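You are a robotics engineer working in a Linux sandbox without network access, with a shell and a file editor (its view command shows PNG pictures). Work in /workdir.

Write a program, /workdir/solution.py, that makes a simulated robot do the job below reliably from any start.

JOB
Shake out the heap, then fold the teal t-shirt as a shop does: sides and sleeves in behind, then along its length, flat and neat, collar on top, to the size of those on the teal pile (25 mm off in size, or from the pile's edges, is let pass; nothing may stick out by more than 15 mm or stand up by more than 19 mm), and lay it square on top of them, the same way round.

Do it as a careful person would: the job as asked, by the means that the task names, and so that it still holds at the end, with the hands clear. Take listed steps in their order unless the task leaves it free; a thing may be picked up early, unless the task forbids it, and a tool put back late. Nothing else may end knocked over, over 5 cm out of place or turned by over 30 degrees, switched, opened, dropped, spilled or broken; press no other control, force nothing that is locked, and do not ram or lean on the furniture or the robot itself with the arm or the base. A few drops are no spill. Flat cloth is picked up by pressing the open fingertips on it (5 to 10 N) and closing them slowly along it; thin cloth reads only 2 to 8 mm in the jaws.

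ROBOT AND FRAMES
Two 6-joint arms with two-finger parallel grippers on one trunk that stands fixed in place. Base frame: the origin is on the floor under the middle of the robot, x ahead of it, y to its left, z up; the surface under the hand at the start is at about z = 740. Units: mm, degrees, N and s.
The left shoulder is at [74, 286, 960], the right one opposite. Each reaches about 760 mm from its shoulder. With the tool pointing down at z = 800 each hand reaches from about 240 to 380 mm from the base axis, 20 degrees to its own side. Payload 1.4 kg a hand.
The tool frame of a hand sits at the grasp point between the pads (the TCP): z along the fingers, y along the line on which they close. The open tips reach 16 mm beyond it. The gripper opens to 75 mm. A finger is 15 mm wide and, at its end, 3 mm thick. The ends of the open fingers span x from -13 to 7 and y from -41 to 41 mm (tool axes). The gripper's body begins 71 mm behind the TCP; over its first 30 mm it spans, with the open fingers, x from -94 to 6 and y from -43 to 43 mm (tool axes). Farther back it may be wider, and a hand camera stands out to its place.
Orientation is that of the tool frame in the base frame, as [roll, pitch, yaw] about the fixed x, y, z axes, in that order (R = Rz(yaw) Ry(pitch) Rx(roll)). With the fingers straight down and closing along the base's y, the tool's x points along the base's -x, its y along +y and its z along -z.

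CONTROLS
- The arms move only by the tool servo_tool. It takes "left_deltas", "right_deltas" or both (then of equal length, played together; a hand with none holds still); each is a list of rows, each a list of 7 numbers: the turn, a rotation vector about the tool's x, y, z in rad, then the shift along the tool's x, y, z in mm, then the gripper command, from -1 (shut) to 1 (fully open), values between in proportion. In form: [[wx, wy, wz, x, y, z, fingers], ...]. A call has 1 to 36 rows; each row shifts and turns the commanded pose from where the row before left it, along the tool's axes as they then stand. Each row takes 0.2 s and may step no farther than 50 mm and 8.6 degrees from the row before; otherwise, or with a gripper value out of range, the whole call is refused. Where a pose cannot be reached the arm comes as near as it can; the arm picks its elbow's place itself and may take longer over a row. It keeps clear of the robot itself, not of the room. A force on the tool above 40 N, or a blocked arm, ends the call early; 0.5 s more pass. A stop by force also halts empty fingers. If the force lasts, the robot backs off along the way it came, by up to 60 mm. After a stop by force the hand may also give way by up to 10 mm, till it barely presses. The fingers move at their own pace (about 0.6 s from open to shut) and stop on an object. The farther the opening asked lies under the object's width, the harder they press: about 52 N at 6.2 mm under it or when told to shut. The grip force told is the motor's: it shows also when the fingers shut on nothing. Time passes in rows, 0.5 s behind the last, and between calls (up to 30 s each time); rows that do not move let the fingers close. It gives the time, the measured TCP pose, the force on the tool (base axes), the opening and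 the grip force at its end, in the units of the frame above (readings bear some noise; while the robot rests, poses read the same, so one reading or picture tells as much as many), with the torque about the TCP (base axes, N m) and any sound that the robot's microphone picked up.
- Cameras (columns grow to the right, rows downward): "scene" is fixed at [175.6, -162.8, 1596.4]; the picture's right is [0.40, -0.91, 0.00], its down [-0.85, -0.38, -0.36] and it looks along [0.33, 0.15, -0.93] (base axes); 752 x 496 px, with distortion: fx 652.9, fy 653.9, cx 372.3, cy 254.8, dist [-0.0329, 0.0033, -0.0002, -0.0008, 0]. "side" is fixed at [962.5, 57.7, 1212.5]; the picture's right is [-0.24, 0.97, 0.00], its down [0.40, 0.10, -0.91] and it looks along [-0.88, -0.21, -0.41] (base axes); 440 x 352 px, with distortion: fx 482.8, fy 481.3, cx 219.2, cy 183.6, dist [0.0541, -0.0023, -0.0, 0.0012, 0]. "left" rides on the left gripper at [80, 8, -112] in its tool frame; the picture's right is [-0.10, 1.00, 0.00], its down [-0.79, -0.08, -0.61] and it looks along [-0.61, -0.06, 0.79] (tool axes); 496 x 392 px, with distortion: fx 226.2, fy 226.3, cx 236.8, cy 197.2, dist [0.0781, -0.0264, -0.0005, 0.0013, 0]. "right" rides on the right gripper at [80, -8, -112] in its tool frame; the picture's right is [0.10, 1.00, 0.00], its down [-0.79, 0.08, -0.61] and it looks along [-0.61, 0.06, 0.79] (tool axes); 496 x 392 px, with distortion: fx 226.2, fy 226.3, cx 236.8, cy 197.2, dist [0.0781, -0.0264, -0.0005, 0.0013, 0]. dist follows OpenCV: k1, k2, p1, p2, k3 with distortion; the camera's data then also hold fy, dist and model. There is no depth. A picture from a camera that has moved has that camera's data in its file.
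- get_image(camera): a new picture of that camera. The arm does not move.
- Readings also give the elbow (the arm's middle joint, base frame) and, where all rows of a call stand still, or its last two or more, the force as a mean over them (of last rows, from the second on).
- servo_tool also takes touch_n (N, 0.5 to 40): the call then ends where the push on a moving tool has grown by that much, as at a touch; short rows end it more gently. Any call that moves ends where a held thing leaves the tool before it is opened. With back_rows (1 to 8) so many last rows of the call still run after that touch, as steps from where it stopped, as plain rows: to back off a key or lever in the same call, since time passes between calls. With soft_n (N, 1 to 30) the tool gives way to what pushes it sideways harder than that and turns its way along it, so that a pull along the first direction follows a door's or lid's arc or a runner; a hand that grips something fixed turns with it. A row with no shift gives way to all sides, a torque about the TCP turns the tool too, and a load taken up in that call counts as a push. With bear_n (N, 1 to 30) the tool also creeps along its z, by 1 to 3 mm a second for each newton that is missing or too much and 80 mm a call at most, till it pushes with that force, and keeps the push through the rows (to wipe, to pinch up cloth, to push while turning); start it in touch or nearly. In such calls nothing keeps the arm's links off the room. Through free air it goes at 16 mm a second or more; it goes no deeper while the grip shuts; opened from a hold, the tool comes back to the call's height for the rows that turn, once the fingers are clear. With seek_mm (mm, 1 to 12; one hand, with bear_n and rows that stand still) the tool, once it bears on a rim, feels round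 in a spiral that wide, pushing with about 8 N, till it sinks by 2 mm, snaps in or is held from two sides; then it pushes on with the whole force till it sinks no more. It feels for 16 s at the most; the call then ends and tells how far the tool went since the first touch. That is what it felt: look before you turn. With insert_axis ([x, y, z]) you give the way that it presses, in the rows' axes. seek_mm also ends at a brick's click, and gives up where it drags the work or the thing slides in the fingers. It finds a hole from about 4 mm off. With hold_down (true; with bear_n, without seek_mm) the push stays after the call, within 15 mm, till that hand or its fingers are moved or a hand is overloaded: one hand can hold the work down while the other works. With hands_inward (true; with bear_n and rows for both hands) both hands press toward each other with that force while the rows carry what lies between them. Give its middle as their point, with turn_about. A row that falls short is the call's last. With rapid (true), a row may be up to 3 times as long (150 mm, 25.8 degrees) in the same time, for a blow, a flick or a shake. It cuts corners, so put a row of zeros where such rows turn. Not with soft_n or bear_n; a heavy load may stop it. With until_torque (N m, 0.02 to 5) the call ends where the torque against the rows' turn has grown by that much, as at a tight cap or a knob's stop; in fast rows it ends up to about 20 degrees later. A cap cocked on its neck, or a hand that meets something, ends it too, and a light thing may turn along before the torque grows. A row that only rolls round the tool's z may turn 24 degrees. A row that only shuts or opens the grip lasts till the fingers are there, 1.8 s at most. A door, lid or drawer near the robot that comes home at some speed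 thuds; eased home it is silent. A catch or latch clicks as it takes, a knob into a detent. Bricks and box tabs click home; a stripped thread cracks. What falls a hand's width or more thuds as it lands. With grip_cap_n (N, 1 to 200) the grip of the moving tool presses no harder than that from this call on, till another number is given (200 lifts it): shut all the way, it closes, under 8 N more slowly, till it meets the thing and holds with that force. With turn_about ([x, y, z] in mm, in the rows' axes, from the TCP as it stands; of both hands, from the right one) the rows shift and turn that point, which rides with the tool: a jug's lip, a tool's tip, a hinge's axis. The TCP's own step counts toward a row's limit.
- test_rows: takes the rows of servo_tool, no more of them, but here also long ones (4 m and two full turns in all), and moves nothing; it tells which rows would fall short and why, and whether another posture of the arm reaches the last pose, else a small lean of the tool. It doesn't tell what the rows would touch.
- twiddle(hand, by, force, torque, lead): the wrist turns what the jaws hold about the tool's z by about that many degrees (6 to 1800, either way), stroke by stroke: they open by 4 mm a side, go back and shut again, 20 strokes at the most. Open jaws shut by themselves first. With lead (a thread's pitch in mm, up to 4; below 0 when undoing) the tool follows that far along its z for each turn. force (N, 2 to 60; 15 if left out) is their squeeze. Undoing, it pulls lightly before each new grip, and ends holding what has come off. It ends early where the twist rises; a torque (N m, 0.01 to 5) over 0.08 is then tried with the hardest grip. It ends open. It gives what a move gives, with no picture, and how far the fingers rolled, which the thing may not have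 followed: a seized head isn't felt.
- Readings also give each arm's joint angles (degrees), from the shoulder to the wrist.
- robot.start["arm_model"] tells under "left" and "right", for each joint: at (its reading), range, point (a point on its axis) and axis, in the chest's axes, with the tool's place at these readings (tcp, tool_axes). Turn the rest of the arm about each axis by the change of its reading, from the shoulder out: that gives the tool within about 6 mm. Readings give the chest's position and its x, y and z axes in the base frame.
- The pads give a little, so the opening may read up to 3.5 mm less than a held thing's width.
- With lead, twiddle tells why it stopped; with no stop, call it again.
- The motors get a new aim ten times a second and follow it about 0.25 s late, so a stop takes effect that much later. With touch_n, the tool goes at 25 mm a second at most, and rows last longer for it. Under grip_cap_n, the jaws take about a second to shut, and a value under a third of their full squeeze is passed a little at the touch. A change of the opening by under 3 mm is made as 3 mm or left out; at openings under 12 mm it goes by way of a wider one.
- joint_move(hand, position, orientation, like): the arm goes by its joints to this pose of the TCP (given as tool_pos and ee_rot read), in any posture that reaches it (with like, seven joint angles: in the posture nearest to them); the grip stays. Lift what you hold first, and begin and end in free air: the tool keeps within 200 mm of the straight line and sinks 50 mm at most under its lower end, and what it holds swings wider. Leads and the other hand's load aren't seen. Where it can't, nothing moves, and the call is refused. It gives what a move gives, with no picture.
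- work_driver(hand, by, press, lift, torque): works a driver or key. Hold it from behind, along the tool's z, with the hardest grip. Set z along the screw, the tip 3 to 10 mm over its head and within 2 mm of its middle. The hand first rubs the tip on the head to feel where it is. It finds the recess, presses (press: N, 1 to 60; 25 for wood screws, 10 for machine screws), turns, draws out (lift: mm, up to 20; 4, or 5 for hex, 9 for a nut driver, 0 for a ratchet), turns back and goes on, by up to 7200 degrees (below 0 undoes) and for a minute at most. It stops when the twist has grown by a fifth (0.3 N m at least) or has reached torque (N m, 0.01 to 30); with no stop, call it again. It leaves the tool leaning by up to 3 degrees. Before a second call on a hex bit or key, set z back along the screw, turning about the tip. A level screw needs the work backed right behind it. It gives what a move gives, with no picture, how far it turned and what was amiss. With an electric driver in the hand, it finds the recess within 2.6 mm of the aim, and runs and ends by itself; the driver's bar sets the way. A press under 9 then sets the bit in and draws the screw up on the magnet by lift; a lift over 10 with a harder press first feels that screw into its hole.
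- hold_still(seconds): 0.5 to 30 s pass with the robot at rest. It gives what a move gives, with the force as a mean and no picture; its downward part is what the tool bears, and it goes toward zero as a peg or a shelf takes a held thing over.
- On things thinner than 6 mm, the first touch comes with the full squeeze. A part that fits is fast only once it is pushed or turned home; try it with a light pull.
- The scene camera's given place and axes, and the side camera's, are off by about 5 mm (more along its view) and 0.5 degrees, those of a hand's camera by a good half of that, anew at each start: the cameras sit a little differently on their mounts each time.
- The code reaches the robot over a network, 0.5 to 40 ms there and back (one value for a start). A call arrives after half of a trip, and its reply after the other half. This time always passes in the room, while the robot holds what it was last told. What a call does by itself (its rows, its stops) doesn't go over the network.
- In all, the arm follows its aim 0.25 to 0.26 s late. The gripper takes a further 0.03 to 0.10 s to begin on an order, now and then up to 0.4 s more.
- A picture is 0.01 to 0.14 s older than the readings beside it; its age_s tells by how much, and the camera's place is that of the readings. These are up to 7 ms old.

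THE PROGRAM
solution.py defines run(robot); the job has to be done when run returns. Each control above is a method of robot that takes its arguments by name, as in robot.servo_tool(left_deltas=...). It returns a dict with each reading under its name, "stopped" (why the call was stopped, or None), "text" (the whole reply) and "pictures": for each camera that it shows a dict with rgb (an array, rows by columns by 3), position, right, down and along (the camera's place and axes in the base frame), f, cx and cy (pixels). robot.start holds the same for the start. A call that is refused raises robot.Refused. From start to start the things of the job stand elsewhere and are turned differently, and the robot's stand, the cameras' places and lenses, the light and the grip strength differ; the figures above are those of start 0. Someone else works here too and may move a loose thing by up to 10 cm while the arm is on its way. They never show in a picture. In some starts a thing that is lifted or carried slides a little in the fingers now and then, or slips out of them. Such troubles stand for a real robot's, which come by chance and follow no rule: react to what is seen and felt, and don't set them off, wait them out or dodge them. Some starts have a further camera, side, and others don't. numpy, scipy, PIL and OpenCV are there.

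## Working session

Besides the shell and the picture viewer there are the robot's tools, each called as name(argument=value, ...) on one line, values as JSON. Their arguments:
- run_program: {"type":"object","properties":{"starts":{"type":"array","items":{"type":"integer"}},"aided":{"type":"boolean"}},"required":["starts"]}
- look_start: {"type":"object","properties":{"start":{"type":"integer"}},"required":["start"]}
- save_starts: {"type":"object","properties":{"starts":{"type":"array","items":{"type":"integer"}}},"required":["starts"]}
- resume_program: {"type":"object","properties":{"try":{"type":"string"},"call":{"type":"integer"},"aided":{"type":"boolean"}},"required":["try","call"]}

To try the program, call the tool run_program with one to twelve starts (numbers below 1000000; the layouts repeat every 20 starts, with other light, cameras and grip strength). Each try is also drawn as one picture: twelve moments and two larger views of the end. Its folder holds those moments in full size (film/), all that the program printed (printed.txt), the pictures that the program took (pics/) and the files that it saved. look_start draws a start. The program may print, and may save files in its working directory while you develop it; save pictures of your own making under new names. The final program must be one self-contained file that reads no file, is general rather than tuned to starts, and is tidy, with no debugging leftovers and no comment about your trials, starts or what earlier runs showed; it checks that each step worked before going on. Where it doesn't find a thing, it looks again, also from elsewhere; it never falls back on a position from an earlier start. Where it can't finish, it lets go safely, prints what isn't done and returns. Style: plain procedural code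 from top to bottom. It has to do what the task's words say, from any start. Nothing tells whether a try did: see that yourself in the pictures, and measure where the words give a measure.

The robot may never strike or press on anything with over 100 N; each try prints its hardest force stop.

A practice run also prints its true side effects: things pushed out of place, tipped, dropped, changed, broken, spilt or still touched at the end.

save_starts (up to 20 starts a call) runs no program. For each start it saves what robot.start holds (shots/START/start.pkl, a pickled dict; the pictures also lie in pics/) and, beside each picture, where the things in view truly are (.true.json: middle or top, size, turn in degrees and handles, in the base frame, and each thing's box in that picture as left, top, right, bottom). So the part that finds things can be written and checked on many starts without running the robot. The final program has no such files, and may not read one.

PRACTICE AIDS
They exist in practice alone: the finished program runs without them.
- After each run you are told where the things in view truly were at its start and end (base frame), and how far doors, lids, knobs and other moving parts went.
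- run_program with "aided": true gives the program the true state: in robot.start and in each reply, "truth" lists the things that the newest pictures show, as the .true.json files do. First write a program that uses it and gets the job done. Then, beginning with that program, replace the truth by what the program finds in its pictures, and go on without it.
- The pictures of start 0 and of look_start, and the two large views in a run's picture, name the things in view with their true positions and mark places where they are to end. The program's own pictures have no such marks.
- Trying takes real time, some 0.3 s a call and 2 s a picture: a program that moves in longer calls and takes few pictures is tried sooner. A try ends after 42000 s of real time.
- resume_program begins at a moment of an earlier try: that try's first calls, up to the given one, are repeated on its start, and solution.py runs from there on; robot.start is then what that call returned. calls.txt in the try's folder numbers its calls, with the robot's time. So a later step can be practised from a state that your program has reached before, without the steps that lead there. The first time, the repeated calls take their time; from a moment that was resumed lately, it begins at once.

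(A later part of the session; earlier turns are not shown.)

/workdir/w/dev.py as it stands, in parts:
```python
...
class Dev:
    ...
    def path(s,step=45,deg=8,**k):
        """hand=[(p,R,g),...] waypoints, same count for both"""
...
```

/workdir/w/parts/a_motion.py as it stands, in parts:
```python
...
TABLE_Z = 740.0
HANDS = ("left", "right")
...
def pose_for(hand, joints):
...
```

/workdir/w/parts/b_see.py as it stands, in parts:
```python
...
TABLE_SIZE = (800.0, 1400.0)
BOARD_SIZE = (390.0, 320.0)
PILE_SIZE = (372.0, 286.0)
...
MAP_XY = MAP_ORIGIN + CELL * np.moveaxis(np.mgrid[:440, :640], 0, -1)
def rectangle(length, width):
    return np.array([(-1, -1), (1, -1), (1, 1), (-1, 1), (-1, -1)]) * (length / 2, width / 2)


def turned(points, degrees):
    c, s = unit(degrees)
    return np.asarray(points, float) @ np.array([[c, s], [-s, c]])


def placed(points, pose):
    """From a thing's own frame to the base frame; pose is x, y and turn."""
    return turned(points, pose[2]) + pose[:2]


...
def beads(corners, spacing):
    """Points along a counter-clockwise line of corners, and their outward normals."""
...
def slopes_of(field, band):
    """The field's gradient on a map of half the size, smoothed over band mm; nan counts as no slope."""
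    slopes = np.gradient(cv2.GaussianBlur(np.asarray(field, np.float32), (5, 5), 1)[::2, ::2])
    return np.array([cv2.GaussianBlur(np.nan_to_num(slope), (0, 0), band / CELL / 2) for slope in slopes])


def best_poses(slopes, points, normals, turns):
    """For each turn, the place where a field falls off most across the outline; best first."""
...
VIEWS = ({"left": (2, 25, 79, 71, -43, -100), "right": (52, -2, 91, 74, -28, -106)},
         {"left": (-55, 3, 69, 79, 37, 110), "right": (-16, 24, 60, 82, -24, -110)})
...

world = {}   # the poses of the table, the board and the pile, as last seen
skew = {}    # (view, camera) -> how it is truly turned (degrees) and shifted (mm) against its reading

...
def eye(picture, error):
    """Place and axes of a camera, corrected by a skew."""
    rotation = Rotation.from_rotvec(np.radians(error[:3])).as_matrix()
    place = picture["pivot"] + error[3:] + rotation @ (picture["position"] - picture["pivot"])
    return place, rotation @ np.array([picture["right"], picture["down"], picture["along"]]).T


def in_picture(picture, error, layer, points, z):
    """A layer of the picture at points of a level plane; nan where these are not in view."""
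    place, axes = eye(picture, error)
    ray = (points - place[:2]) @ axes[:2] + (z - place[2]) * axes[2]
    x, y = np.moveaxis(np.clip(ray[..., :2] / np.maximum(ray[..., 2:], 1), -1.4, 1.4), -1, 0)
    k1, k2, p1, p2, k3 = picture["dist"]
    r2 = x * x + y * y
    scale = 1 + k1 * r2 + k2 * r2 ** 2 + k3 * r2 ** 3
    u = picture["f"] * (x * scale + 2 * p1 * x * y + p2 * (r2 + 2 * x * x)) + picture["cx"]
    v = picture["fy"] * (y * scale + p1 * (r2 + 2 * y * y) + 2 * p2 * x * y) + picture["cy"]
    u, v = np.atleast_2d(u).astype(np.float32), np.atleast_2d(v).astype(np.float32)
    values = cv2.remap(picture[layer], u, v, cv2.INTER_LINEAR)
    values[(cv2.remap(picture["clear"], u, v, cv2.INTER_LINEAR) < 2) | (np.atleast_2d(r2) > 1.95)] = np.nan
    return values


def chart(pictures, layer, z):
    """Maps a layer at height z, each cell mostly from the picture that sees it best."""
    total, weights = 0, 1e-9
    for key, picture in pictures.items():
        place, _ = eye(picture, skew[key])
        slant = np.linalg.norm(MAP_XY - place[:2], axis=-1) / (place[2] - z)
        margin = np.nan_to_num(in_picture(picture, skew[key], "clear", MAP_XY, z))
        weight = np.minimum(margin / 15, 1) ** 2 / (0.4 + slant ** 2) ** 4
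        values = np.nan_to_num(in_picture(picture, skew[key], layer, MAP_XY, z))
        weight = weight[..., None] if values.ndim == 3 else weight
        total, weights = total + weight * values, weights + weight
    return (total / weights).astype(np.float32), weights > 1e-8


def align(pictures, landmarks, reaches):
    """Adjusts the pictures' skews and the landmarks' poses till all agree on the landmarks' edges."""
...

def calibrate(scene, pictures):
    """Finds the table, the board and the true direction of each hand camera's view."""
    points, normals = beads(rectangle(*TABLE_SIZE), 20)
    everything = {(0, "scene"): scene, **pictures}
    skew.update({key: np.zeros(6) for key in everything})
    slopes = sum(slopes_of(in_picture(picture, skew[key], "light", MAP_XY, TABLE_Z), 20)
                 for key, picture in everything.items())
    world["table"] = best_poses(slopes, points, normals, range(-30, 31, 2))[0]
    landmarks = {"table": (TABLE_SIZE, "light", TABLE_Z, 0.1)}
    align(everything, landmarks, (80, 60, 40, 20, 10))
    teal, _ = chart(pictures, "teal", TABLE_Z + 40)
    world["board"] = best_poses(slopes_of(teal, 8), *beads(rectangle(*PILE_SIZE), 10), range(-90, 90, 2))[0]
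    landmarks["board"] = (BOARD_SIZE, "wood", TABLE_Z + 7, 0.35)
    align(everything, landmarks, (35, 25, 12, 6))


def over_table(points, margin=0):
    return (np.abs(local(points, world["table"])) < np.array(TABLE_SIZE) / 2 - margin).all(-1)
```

View /workdir/w/v.png

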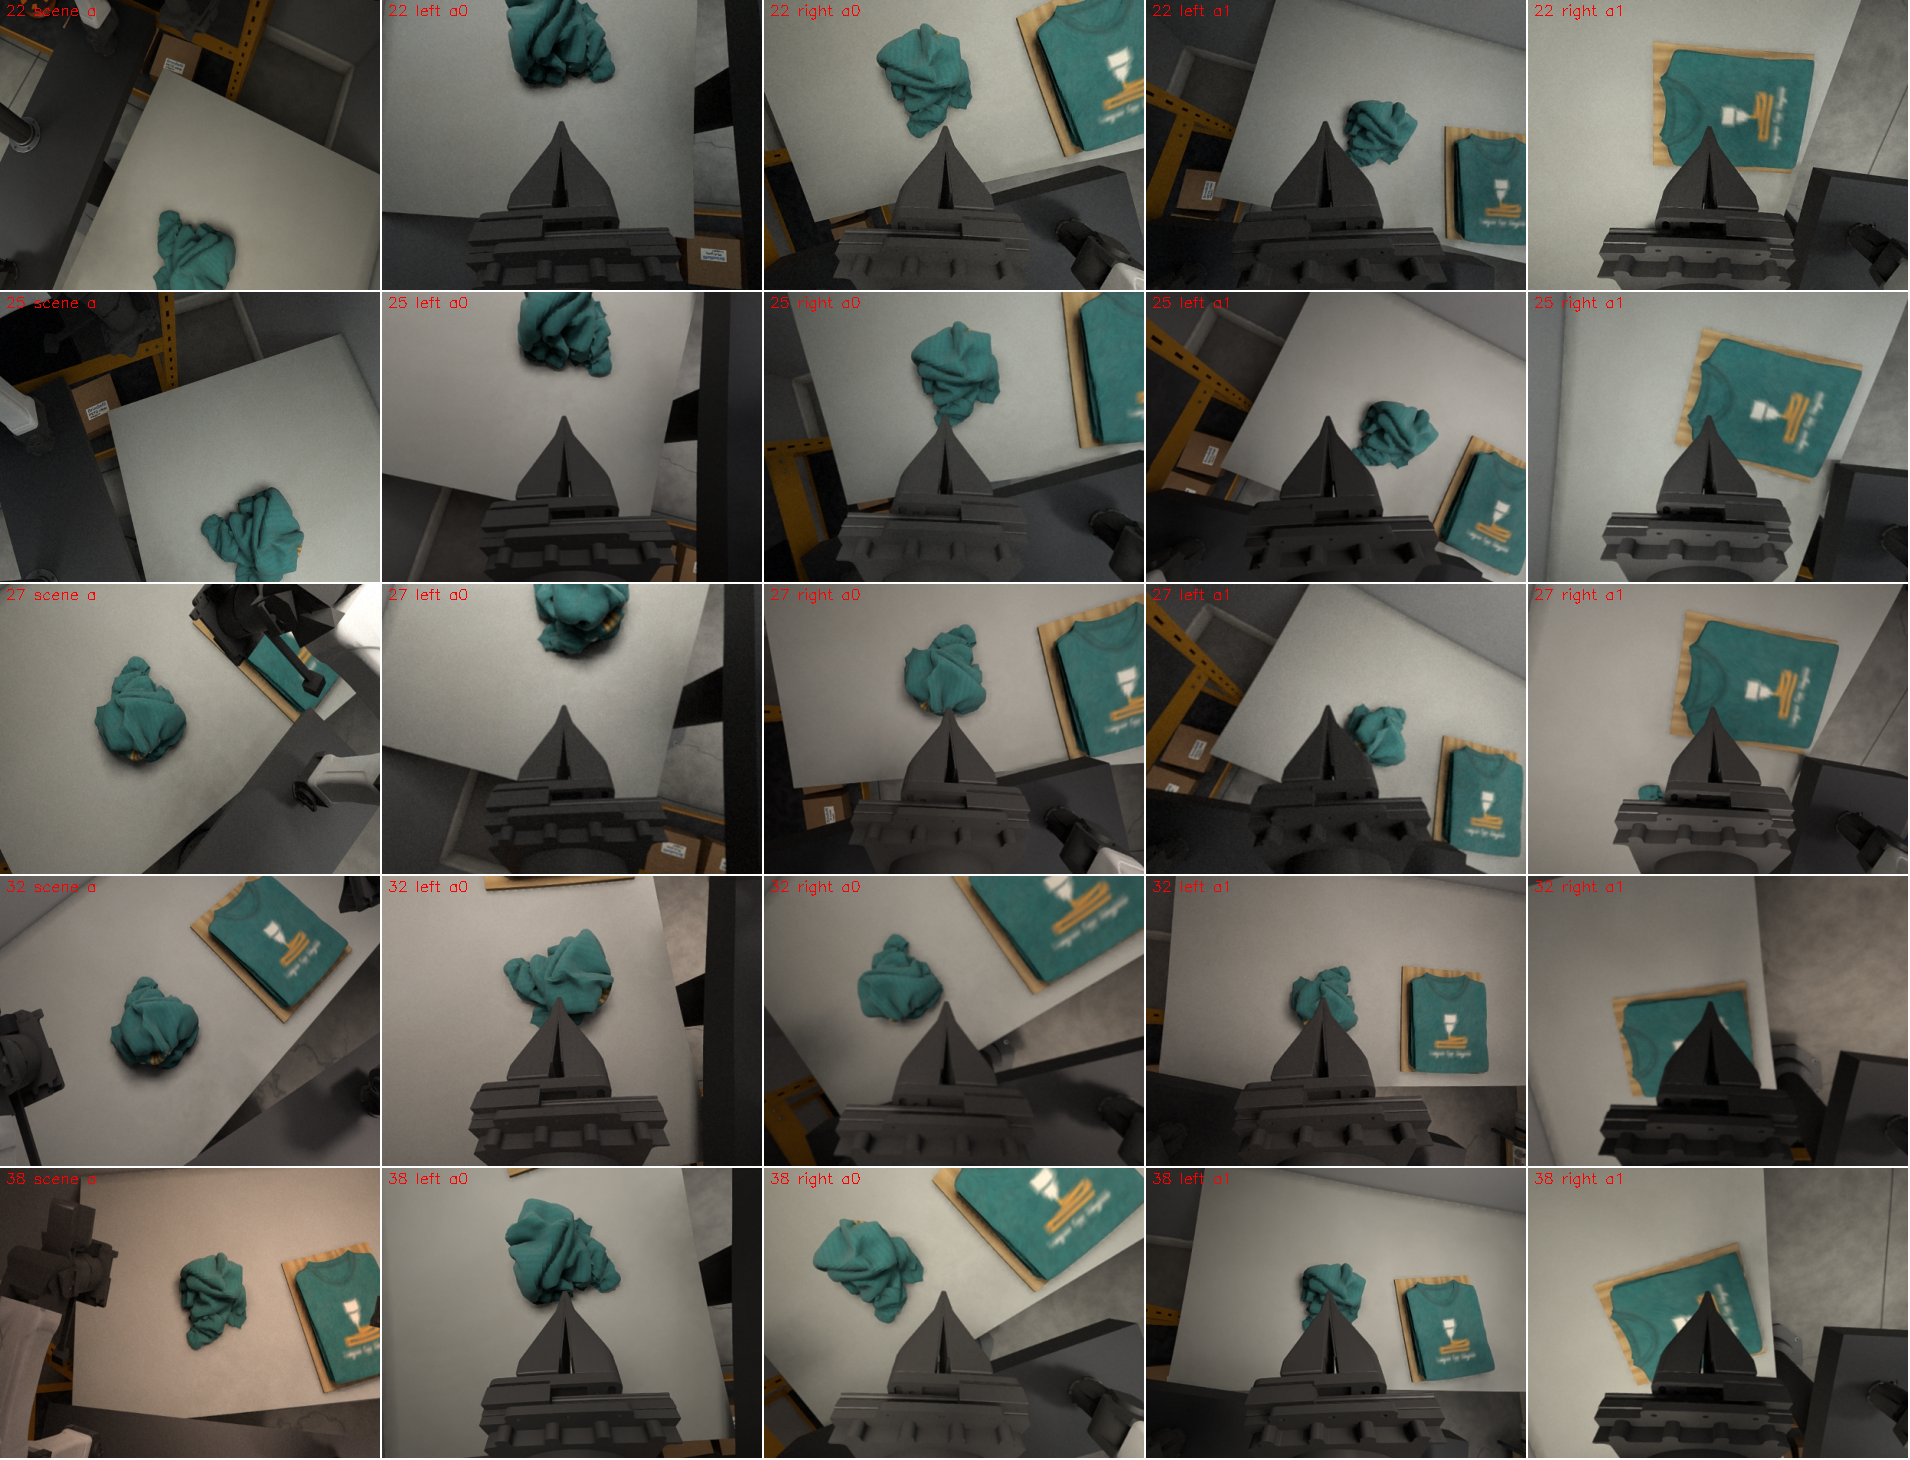

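```bash
cd /workdir; python3 - <<'E'
import re
s=open('w/parts/b_see.py').read()
old=s[s.index("def in_picture("):s.index("def chart(")]
new='''def pixels(picture, rays):
    """Where rays, given in the camera's axes, meet the picture."""
    x, y = np.moveaxis(np.clip(rays[..., :2] / np.maximum(rays[..., 2:], 1), -1.4, 1.4), -1, 0)
    k1, k2, p1, p2, k3 = picture["dist"]
    r2 = x * x + y * y
    scale = 1 + k1 * r2 + k2 * r2 ** 2 + k3 * r2 ** 3
    u = picture["f"] * (x * scale + 2 * p1 * x * y + p2 * (r2 + 2 * x * x)) + picture["cx"]
    v = picture["fy"] * (y * scale + p1 * (r2 + 2 * y * y) + 2 * p2 * x * y) + picture["cy"]
    return np.atleast_2d(np.where(r2 < 1.95, u, -9)).astype(np.float32), np.atleast_2d(v).astype(np.float32)


def in_picture(picture, error, layer, points, z):
    """A layer of the picture at points of a level plane; nan where these are not in view."""
    place, axes = eye(picture, error)
    u, v = pixels(picture, (points - place[:2]) @ axes[:2] + (z - place[2]) * axes[2])
    values = cv2.remap(picture[layer], u, v, cv2.INTER_LINEAR)
    passing = place[:2] + (points - place[:2]) * (place[2] - BEAM[2]) / (place[2] - z)
    hidden = (passing[..., 0] < BEAM[0]) & (np.abs(passing[..., 1]) < BEAM[1])
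    values[hidden | (cv2.remap(picture["clear"], u, v, cv2.INTER_LINEAR) < 2)] = np.nan
    return values


'''
s=s.replace(old,new)
s=s.replace("\nworld = {}","BEAM = (160.0, 440.0, 900.0)   # how far the robot's own beam reaches ahead, sideways and up\n\nworld = {}")
old=s[s.index("def calibrate("):s.index("def over_table(")]
new='''def best_turn(picture, landmarks):
    """Tries all likely turns of a camera and gives the one that shows the landmarks' edges best."""
    turns = np.mgrid[-8:8.1:1, -8:8.1:1, -8:8.1:1].reshape(3, -1).T
    turns = turns[np.linalg.norm(turns, axis=1) < 9]
    score = -(turns ** 2).sum(1) / 30
    for name, (size, layer, z, least) in landmarks.items():
        points, normals = beads(rectangle(*size), 25)
        where, across = placed(points, world[name]), turned(normals, world[name][2])
        line = where[:, None] + across[:, None] * np.array([-30, -9, 9])[:, None]
        for index, turn in enumerate(turns):
            deep, inside, outside = in_picture(picture, np.r_[turn, 0, 0, 0], layer, line, z).T
            score[index] += np.nansum(np.clip((inside - outside) / least, 0, 2) * (deep > outside))
    return np.r_[turns[score.argmax()], 0, 0, 0]


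def calibrate(scene, pictures):
    """Finds the table, the board and the true direction of each hand camera's view."""
    points, normals = beads(rectangle(*TABLE_SIZE), 20)
    everything = {(0, "scene"): scene, **pictures}
    skew.update({key: np.zeros(6) for key in everything})
    slopes = sum(slopes_of(in_picture(picture, skew[key], "light", MAP_XY, TABLE_Z), 20)
                 for key, picture in everything.items())
    world["table"] = best_poses(slopes, points, normals, range(-30, 31, 2))[0]
    landmarks = {"table": (TABLE_SIZE, "light", TABLE_Z, 0.1)}
    align(everything, landmarks, (80, 60, 40, 20, 10))
    slopes = sum(slopes_of(in_picture(picture, skew[key], "teal", MAP_XY, TABLE_Z + 40), 15)
                 for key, picture in everything.items())
    world["board"] = best_poses(slopes, *beads(rectangle(*PILE_SIZE), 10), range(-44, 45, 2))[0]
    landmarks["board"] = (BOARD_SIZE, "wood", TABLE_Z + 7, 0.35)
    align(everything, landmarks, (35, 25, 12))
    for key, picture in pictures.items():
        skew[key] = best_turn(picture, landmarks)
    align(everything, landmarks, (20, 12, 6))


'''
s=s.replace(old,new)
open('w/parts/b_see.py','w').write(s)
E
python3 w/t_cal.py
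```

```text
20 8.8s tab [ 559.4 -426.2  -14.5] board err [5.3 1.3 0.3] s0[-0.2 -0.3 -0.2] l0[-0.5  0.4  1.3] r0[ 0.6 -0.5  0.8] l1[-1.  -0.3  1.4] r1[ 0.7 -1.6  1. ]
      shifts [6.1 0.9 4.  1.8 5.7]
21 8.3s tab [ 544.8 -381.5   -7.6] board err [ 3.6  1.7 -0. ] s0[-0.  -0.3 -0.2] l0[ 0.3 -0.7  0.4] r0[-2.7  1.1  0.3] l1[-1.6 -0.4  0.6] r1[1.5 1.6 0.4]
      shifts [3.8 3.2 6.8 3.3 3.8]
22 8.2s tab [ 559.3 -358.9   -3.6] board err [-3.3  5.4  0.3] s0[ 0.5 -1.1  0. ] l0[ 3.6 -2.1 -7.1] r0[-4.2  2.   1.2] l1[ 6.4  0.6 -5. ] r1[1.4 4.3 1.2]
      shifts [5.7 2.  5.2 7.  9.9]
24 8.2s tab [ 541.8 -421.6  -11.7] board err [ 2.8  1.2 -0.5] s0[ 0. -0.  0.] l0[0.2 0.7 1.3] r0[1.  0.6 0.6] l1[-0.9 -0.3  1.7] r1[ 2.  -1.5  0.9]
      shifts [1.8 0.8 3.9 7.4 4.9]
25 8.8s tab [ 533.2 -397.5   -8.1] board err [7.8 2.5 0. ] s0[-0.  -0.6  0.4] l0[-0.5  0.3 -0.4] r0[ 2.2 -2.  -2.1] l1[4.2 4.8 1.4] r1[-0.3 -3.3 -2.2]
      shifts [6.  5.9 5.5 3.6 5.7]
27 9.3s tab [ 525.4 -414.7  -11.7] board err [-3.  -0.2 -0.6] s0[-0.1  0.  -0.5] l0[ 0.6 -1.5 -2. ] r0[-7.6  0.8  2.9] l1[ 2.3 -0.3 -1.8] r1[-0.3  5.6  3.3]
      shifts [0.8 3.2 4.9 4.9 8.3]
29 8.4s tab [ 543.3 -383.5   -7.4] board err [ 4.3  2.9 -0.7] s0[-0.  -0.3 -0.3] l0[-1.  -4.  -0.8] r0[-0.4  1.2 -1.2] l1[-2.2 -1.2 -1.1] r1[ 1.9  0.1 -1. ]
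      shifts [3.5 9.7 4.4 8.4 5.8]
32 8.4s tab [ 650.3 -148.8   14.5] board err [4.6 0.4 0.4] s0[0.7 0.4 0.1] l0[-2.1  4.1  1.6] r0[ 4.2 -1.7 -1.8] l1[2.1 2.7 1.2] r1[ 0.3 -4.1 -1.6]
      shifts [2.9 2.4 4.6 9.1 3.7]
33 7.7s tab [ 652.  -198.7   10. ] board err [ 3.4 -2.9 -0.3] s0[ 0.1 -0.8 -0.3] l0[-1.8  1.7  4.6] r0[-1.4 -0.9 -0.1] l1[-4.8  0.2  3.6] r1[-0.3  0.3  0. ]
      shifts [6.1 3.5 3.6 4.2 0.8]
34 7.9s tab [ 653.  -167.    12.5] board err [ 1.   3.7 -0.5] s0[-0.1  0.  -0.2] l0[ 1.5 -2.2 -2.5] r0[ 1.6 -1.2 -3.1] l1[ 2.9 -0.9 -1.7] r1[ 0.4 -1.6 -3. ]
      shifts [0.8 0.7 3.5 7.1 5. ]
38 6.5s tab [ 643.7 -210.1   10.5] board err [9.  6.3 0. ] s0[ 0.3 -0.3 -0. ] l0[ 1.4 -3.  -2. ] r0[-3.4  0.2 -4.3] l1[ 2.7 -1.9 -1.4] r1[ 2.6  1.1 -4.6]
      shifts [3.9 1.4 2.7 6.2 8.3]
39 7.9s tab [ 660.5 -175.2   11.6] board err [-6.1 -0.2 -0.5] s0[-0. -0. -0.] l0[ 1.7  1.  -0.5] r0[-2.   1.1 -2.1] l1[ 1.3 -0.9  0.3] r1[ 0.8  2.8 -2. ]
      shifts [1.8 1.8 4.5 4.7 4.2]
```

View /workdir/w/v.png

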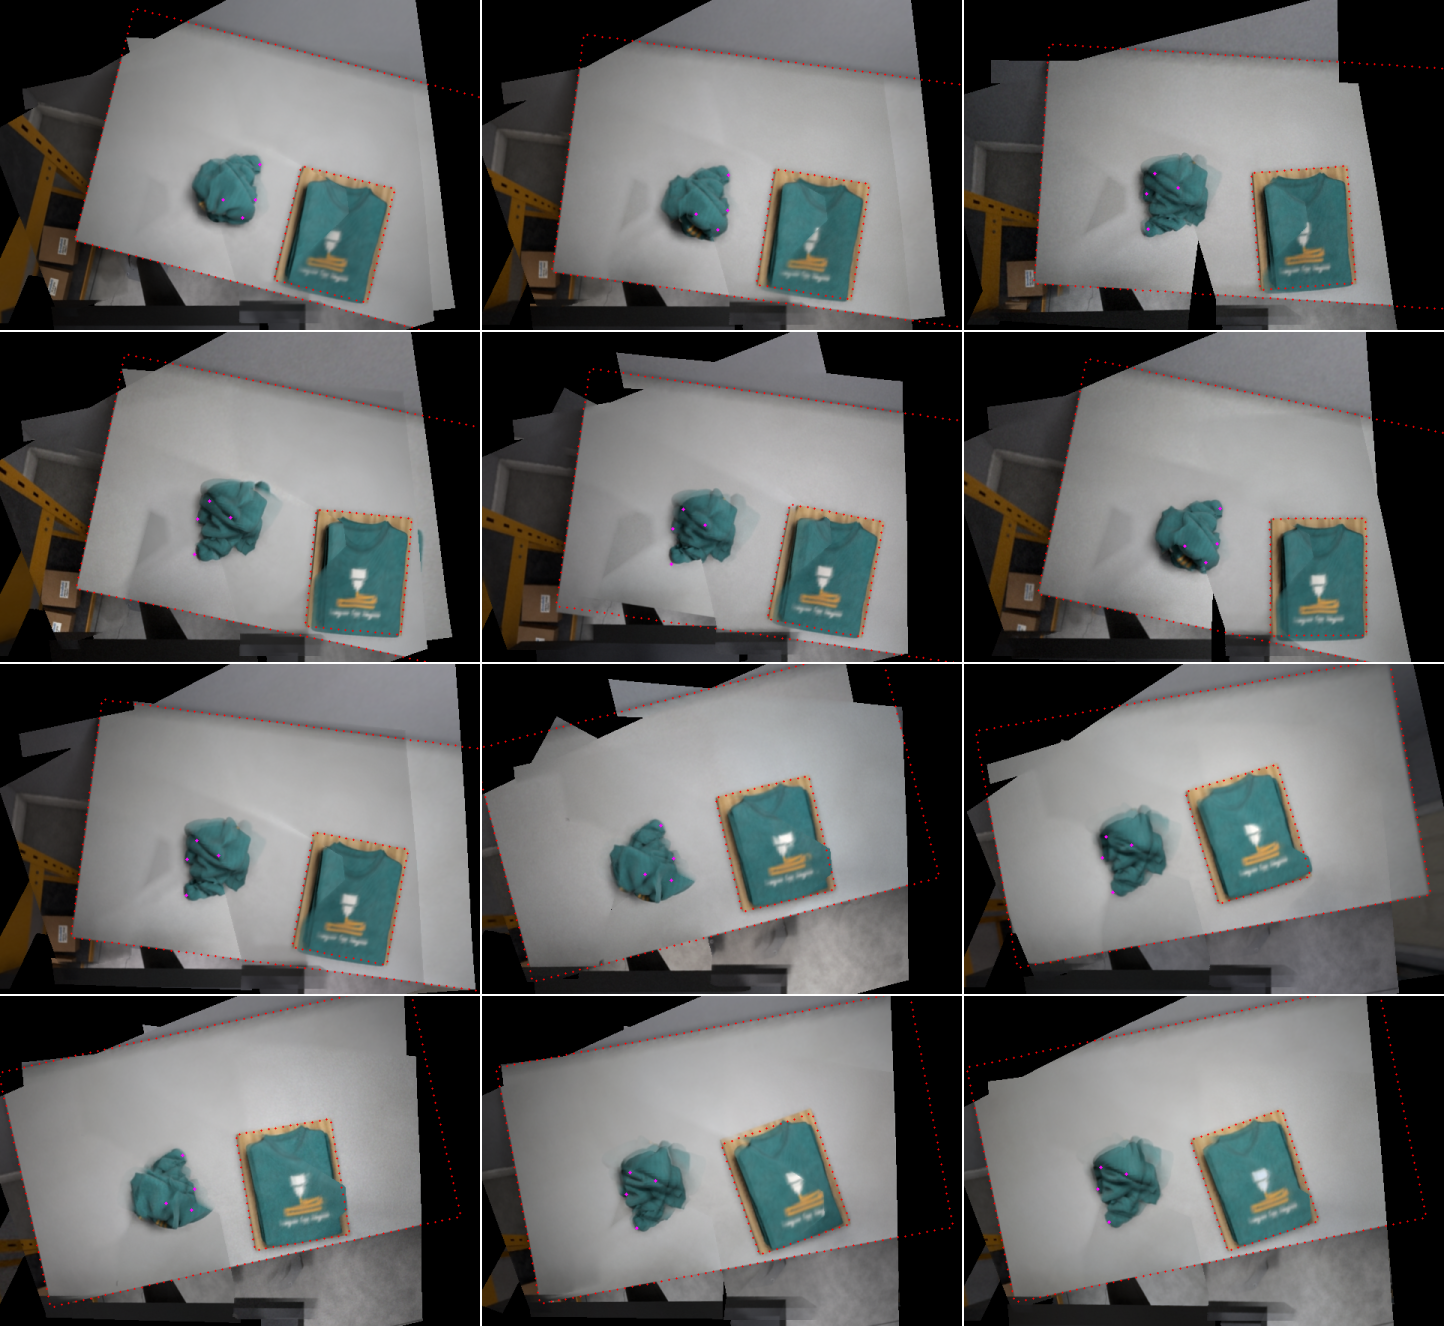

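```bash
cd /workdir; cat > w/t_jo.py <<'E'
import sys,pickle,time; sys.path.insert(0,'w'); sys.path.insert(0,'w/parts')
import b_see as c
from b_see import *
np.set_printoptions(precision=1,suppress=True,linewidth=160)
OUT=pickle.load(open('w/cal9.pkl','rb'))
def J(h,q):
    p0,R0=pose_for(h,q); cols=[];pc=[]
    for i in range(6):
        d=np.zeros(6); d[i]=.01; p,R=pose_for(h,np.array(q,float)+d); cols.append(np.degrees(Rotation.from_matrix(R@R0.T).as_rotvec())/.01); pc.append((p-p0)/.01)
    return np.array(cols).T,np.array(pc).T
for s,(w,sk) in OUT.items():
    for h in HANDS:
        A=np.vstack([J(h,VIEWS[i][h])[0][:,[0,3,4,5]] for i in (0,1)]); b=np.r_[sk[0,h][:3],sk[1,h][:3]]
        x=np.linalg.lstsq(A,b,rcond=None)[0]
        print(s,h[0],x,'res',b-A@x, 'shift',sk[0,h][3:],sk[1,h][3:])
print(np.linalg.svd(A)[1])
E
python3 w/t_jo.py
```

```text
20 l [ 0.7 -0.3 -0.2 -1. ] res [-0.2  0.  -0.1  0.1 -0.2  0.1] shift [-0.9  0.6  0.4] [-1.8 -0.7  0.1]
20 r [-11.7  -6.9   3.9 -13.3] res [-0.1 -0.3  0.1  0.3  0.1 -0.1] shift [-4.   2.3  0.9] [0.7 0.8 5.7]
21 l [-0.1 -1.2  0.1 -0.8] res [ 0.3 -0.1 -0.1 -0.1  0.3  0.1] shift [-0.5  3.2  1.8] [-3.3 -1.2  2.8]
21 r [-18.4  -6.4   5.2 -20.1] res [-0.1 -0.5  0.2  0.5  0.1 -0.2] shift [ 2.6 -3.8 -6.8] [-1.6  3.6 -3.8]
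22 l [-2.8  1.9  2.4  5.6] res [ 0.8 -0.3 -0.5 -0.4  1.1  0.5] shift [ 2.  -0.4 -1.6] [-5.2 -7.  -5.1]
22 r [-5.3  1.4  1.3 -7. ] res [-0.1 -0.5  0.1  0.5  0.1 -0.1] shift [ 0.3 -5.2 -3.7] [-2.8  9.9 -6.9]
24 l [ 0.5 -0.2  0.3 -1.2] res [ 0.  -0.  -0.2 -0.   0.1  0.2] shift [-0.8  0.8  0.5] [ 1.7 -0.9 -7.4]
24 r [-13.   -6.9   5.3 -14.2] res [-0.  -0.3  0.   0.3  0.1 -0. ] shift [-1.7  1.1 -3.9] [-0.2 -0.6 -4.9]
25 l [ 3.8  3.4 -1.6  3.9] res [ 0.9 -0.4 -1.1 -0.6  1.5  1.1] shift [ 3.8 -5.9 -4.6] [3.2 3.6 0.9]
25 r [-9.6 -6.6  2.2 -8. ] res [-0.1 -0.3  0.1  0.3  0.  -0.1] shift [-5.5  2.   3.9] [-0.2  1.7  5.7]
27 l [-0.1  0.2  0.5  2.6] res [-0.1  0.   0.   0.1 -0.2 -0. ] shift [-0.9  1.1  3.2] [-4.9 -4.8  2.2]
27 r [-20.9  -5.8   3.6 -26.6] res [-0.2 -0.6  0.3  0.6  0.1 -0.3] shift [ 4.9 -4.2  0.1] [1.  8.3 3. ]
29 l [ 0.2 -3.1 -1.1  1.2] res [-0.2  0.   0.   0.1 -0.2 -0. ] shift [-2.8  2.5  9.7] [-4.4 -7.3  8.4]
29 r [-12.8  -4.5   4.3 -12.2] res [-0.1 -0.3  0.1  0.3  0.1 -0.1] shift [ 2.2 -0.2 -4.4] [ 1.6  5.8 -4.3]
32 l [ 1.5  3.7 -1.5 -0.5] res [-0.4  0.1 -0.1  0.2 -0.5  0.1] shift [ 2.3  2.4 -0.8] [ 1.3 -3.7 -9.1]
32 r [-0.3 -3.2  0.9  2. ] res [ 0.  -0.2 -0.2  0.2  0.1  0.2] shift [-4.6  3.2  0.9] [ 1.9 -3.7  3.3]
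33 l [ 1.4 -1.2 -1.5 -4.3] res [ 0.   0.   0.1  0.  -0.  -0.1] shift [-2.5  1.9  3.5] [-4.2  0.2  1.7]
33 r [-10.5  -4.6   1.8 -11.5] res [-0.1 -0.4  0.1  0.4  0.1 -0.1] shift [ 1.5 -3.6  2.4] [-0.8  0.7 -0.1]
34 l [-0.2 -0.1  1.3  3.2] res [-0.1  0.  -0.1  0.  -0.   0.1] shift [ 0.2 -0.7 -0.6] [-2.1 -7.1  4.9]
34 r [-2.5 -1.4  0.3  0.7] res [-0.  -0.5 -0.1  0.5  0.2  0.1] shift [-1.1  3.5 -2.1] [ 2.3  5.  -1.8]
38 l [ 0.3 -0.8  1.5  3.4] res [-0.4  0.1  0.   0.2 -0.4 -0. ] shift [ 1.4  1.2 -1.1] [-0.7 -6.2  1.9]
38 r [-37.5 -13.2   9.  -35.4] res [-0.4 -1.4  0.6  1.4  0.2 -0.6] shift [ 0.9 -2.7 -2.7] [-0.5  8.3 -2.1]
39 l [-0.8  0.7  1.8 -0.3] res [-0.   0.  -0.1  0.  -0.   0.1] shift [-1.8 -1.6 -1.7] [-0.9  1.7  4.7]
39 r [ 1.8  4.4 -1.2  4. ] res [ 0.  -0.3 -0.1  0.3  0.1  0.1] shift [ 2.6 -3.6 -4.5] [-1.   4.2 -2.8]
[2.  1.5 1.3 0. ]
```

```bash
cd /workdir; ls runs/007_start3 runs/006_start3; cat runs/007_start3/calls.txt | cut -c1-100 | head -60; cat runs/007_start3/log.txt | cut -c1-200 | head -80
```

```text
runs/006_start3:
calls.txt
film
film.png
log.txt
pics
printed.txt
solution.py

runs/007_start3:
calls.txt
film
film.png
log.txt
pics
printed.txt
solution.py
1 0.8 s servo_tool
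2 1.9 s servo_tool
3 4.3 s servo_tool
4 4.3 s get_image
5 9.3 s servo_tool
6 9.3 s get_image
7 14.4 s servo_tool
8 20.4 s servo_tool
9 20.4 s get_image
10 26.4 s servo_tool
11 30.4 s servo_tool
12 31.9 s servo_tool
13 33.3 s servo_tool
14 39.2 s servo_tool
15 42.3 s servo_tool
16 46.4 s servo_tool
17 47.5 s servo_tool
18 47.5 s get_image
19 52.5 s servo_tool
20 52.5 s get_image
21 57.5 s servo_tool
22 60.5 s servo_tool
23 61.8 s servo_tool
24 63.2 s servo_tool
25 65.3 s servo_tool
26 69.8 s servo_tool
27 70.6 s servo_tool
28 71.8 s servo_tool
29 73.1 s servo_tool
30 75.4 s servo_tool
31 80.6 s servo_tool
32 81.8 s servo_tool
33 82.9 s servo_tool
34 85.2 s servo_tool
35 85.3 s get_image
36 91.3 s servo_tool
37 91.4 s get_image
38 97.3 s servo_tool
39 101.8 s servo_tool
40 103.2 s servo_tool
41 105.1 s servo_tool
42 107.7 s servo_tool
43 112.1 s servo_tool
44 113.4 s servo_tool
45 114.5 s servo_tool
46 117.4 s servo_tool
47 119.9 s servo_tool
48 123.4 s servo_tool
49 124.4 s servo_tool
50 125.5 s servo_tool
51 127.9 s servo_tool
52 127.9 s get_image
53 132.9 s servo_tool
54 132.9 s get_image
55 137.8 s servo_tool
56 143.8 s servo_tool
57 143.8 s get_image
58 149.9 s servo_tool
#1 real 0.5 sim 0.8 
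    l [262.5, 293.8, 994.8] err [ 0.  -0.1  0. ] [ 0.   0.  -0.1] F [-0.1, -0.2, 0.4] w 75.0
#2 real 0.7 sim 1.9 
    r [395.2, -302.7, 986.6] err [-1.  -0.1 -3.4] [0.  0.8 0. ] F [-1.4, -0.6, -1.4] w 75.0
#3 real 1.5 sim 4.3 
    l [272.7, 270.5, 1186.2] err [ 1.6  0.2 -1.5] [-0.3  0.2  0.1] F [-0.6, 0.7, 2.3] w 75.0
    r [233.8, -423.2, 1188.6] err [-0.8 -0.9  0.9] [ 0.2  0.1 -0.5] F [0.6, 0.2, 1.4] w 75.0
#5 real 3.3 sim 9.3 
    l [304.0, 46.4, 1179.4] err [-0.7  3.  -2.7] [-0.   0.5  0.1] F [0.1, 2.2, -1.9] w 75.0
#7 real 3.0 sim 14.4 
    l [270.8, 271.4, 1188.8] err [-0.3  1.1  1.1] [ 0.3 -0.1 -0. ] F [0.3, -1.2, -0.5] w 75.0
#8 real 3.6 sim 20.4 
    r [305.3, -45.2, 1180.2] err [ 0.6 -1.8 -1.9] [ 0.2  0.3 -0.5] F [0.8, -2.2, -3.7] w 75.0
#10 real 3.6 sim 26.4 
    r [235.5, -424.0, 1187.0] err [ 0.9 -1.7 -0.7] [-0.4  0.5 -0.1] F [0.5, 0.5, -1.8] w 75.0
SURVEY heap 10
    T [[500, 20, 744], [521, -86, 742], [382, 13, 752], [566, -8, 741]] neck [465.0, -182.0, 745.0] open 0.12 top 884.0
   grasp right [392.   6. 756.] az 54 tilt 0 dev 0
#11 real 2.7 sim 30.4 
    r [390.9, 5.9, 909.8] err [-0.8 -0.1  3.8] [ 0.4 -0.7 -0.4] F [1.0, 1.3, 0.7] w 53.1
#12 real 7.8 sim 31.9 
    r [394.4, 9.0, 761.0] err [ 2.7  3.  21. ] [ 0.8 -1.2 -0.4] F [-3.9, -1.6, 7.1] w 52.9
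#13 real 16.7 sim 33.3 
    r [399.9, 7.5, 760.9] err [ 8.2  1.5 20.9] [ 0.6 -2.1 -0.2] F [0.5, 0.2, 8.2] w 2.4
    T [[500, 20, 744], [521, -86, 742], [394, 2, 750], [566, -9, 741]] neck [465.0, -182.0, 745.0] open 0.11 top 884.0
#14 real 81.4 sim 39.2 
    r [354.8, 65.8, 1506.5] err [  4.8   5.8 -13.5] [-2.1  2.1 -0. ] F [-0.9, -2.0, -6.1] w 2.2
    T [[343, 134, 742], [333, 30, 959], [353, 73, 1510], [379, 12, 808]] neck [276.0, 122.0, 1139.0] open 0.07 top 1527.0
#15 real 30.2 sim 42.3 
    r [352.0, 62.1, 1514.4] err [ 2.   2.1 -5.6] [-1.   1.1  0.1] F [0.2, 0.5, 0.0] w 2.2
    T [[353, 113, 746], [345, 18, 969], [349, 70, 1518], [387, 5, 818]] neck [278.0, 110.0, 1146.0] open 0.06 top 1535.0
#16 real 41.1 sim 46.4 
    r [397.7, -418.2, 1149.5] err [-2.3  1.8 -0.5] [-0.1  0.1 -0.3] F [-1.7, 2.1, -3.4] w 2.2
#17 real 12.6 sim 47.5 
    l [270.8, 271.6, 1188.9] err [-0.3  1.3  1.2] [ 0.3 -0.1 -0. ] F [-0.4, -0.6, -0.1] w 75.0
#19 real 51.2 sim 52.5 
    l [303.6, 46.8, 1179.9] err [-1.1  3.4 -2.2] [-0.3  0.7  0.1] F [-0.4, 3.3, -2.3] w 75.0
#21 real 55.7 sim 57.5 
    l [270.8, 270.6, 1189.2] err [-0.3  0.3  1.5] [ 0.6 -0.2 -0.1] F [0.5, -0.7, 0.8] w 75.0
SURVEY tip 21
    T [[367, 80, 742], [414, -204, 745], [394, -424, 1141], [407, -73, 741]] neck [303.0, -365.0, 789.0] open 0.24 top 1149.0
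far corner 0
   grasp left [369.  65. 756.] az 7 tilt 0 dev 0
#22 real 36.1 sim 60.5 
    l [365.3, 70.0, 849.7] err [-3.4  4.9  3.7] [ 0.  -0.1  0. ] F [-3.0, 2.2, -0.6] w 53.1
#23 real 19.2 sim 61.8 
    l [369.8, 64.1, 760.6] err [ 1.1 -1.  20.6] [-0.7 -0.6 -0.1] F [-1.0, 2.0, 7.2] w 52.9
#24 real 20.0 sim 63.2 
    l [372.5, 56.0, 760.4] err [ 3.8 -9.1 20.4] [-2.5 -1.  -0.3] F [-1.1, 0.8, 5.3] w 3.2
    T [[355, 58, 753], [414, -203, 745], [394, -424, 1141], [407, -73, 741]] neck [302.0, -365.0, 790.0] open 0.24 top 1149.0
#25 real 26.5 sim 65.3 
    l [366.1, 63.1, 893.8] err [-2.6 -2.  -6.2] [-0.5  1.  -0.4] F [-0.6, 0.3, -1.4] w 3.2
    r [396.2, -418.3, 1148.3] err [-3.8  1.7 -1.7] [-0.2  0.7  0.6] F [-0.9, 1.2, -2.9] w 2.2
#26 real 41.8 sim 69.8 
    l [522.2, 267.6, 1318.6] err [  2.2  -2.4 -11.4] [ 0.6  2.3 -0.8] F [-1.0, -1.4, -2.7] w 3.2
    r [518.2, -407.3, 1324.4] err [-1.8  2.7 -5.6] [1.1 1.3 0.4] F [-2.3, 0.3, -2.0] w 2.2
   w 680 gap 675.0
#27 real 7.8 sim 70.6 
    l [520.7, 289.4, 1323.1] err [ 0.7 -5.6 -6.9] [ 0.4  1.8 -1.2] F [-2.4, -1.7, -4.2] w 3.2
    r [524.0, -427.4, 1315.1] err [  4.    7.6 -14.9] [1.2 2.5 1.5] F [-1.0, 1.8, -3.1] w 2.2
   w 730 gap 717.0
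#28 real 11.6 sim 71.8 
    l [520.3, 290.0, 1322.6] err [  0.3 -10.   -7.4] [ 0.1  1.9 -2.3] F [-0.4, -2.5, -1.1] w 3.2
    r [521.0, -465.2, 1324.7] err [ 1.  14.8 -5.3] [0.7 1.1 2.4] F [-1.2, 2.2, -3.4] w 2.2
   w 780 gap 755.0
#29 real 11.5 sim 73.1 
    l [518.9, 282.1, 1323.1] err [ -1.1 -17.9  -6.9] [-0.3  1.8 -4.4] F [-0.3, -4.5, -0.7] w 3.2
    r [527.3, -504.9, 1326.3] err [ 7.3 25.1 -3.7] [2.4 0.5 5. ] F [-1.4, 4.2, -3.5] w 2.2
   w 830 gap 787.0
    T [[519, 268, 1305], [519, -32, 1054], [529, -513, 1324], [544, 49, 892]] neck [530.0, -301.0, 1005.0] open 0.1 top 1346.0
#30 real 25.3 sim 75.4 
    l [521.6, 280.7, 1315.0] err [  1.6 -19.3 -15. ] [-1.2  2.8 -5.5] F [2.1, -3.0, 0.9] w 3.2
    r [532.4, -508.1, 1315.7] err [ 12.4  21.9 -14.3] [2.2 1.4 5.3] F [-0.8, 3.7, -2.4] w 2.2
    T [[521, 266, 1297], [523, -37, 1044], [534, -516, 1313], [653, 46, 910]] neck [628.0, -302.0, 1014.0] open 0.23 top 1339.0
#31 real 53.9 sim 80.6 
    l [301.0, 287.2, 828.2] err [  1.  -12.8  -1.8] [-3.7  0.6  0.7] F [1.6, -1.8, -1.5] w 3.1
    r [296.7, -514.4, 826.7] err [-3.3 15.6 -3.3] [3.6 1.4 0.2] F [2.3, 1.4, -0.5] w 2.2
    T [[283, 288, 822], [441, -29, 742], [292, -511, 816], [639, 41, 741]] neck [516.0, -311.0, 750.0] open 0.5 top 836.0
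#32 real 13.1 sim 81.8 
    r [298.2, -525.4, 826.0] err [-1.8  4.6 -4. ] [ 1.3  0.7 -0.1] F [0.7, -0.5, -0.6] w 48.9
```

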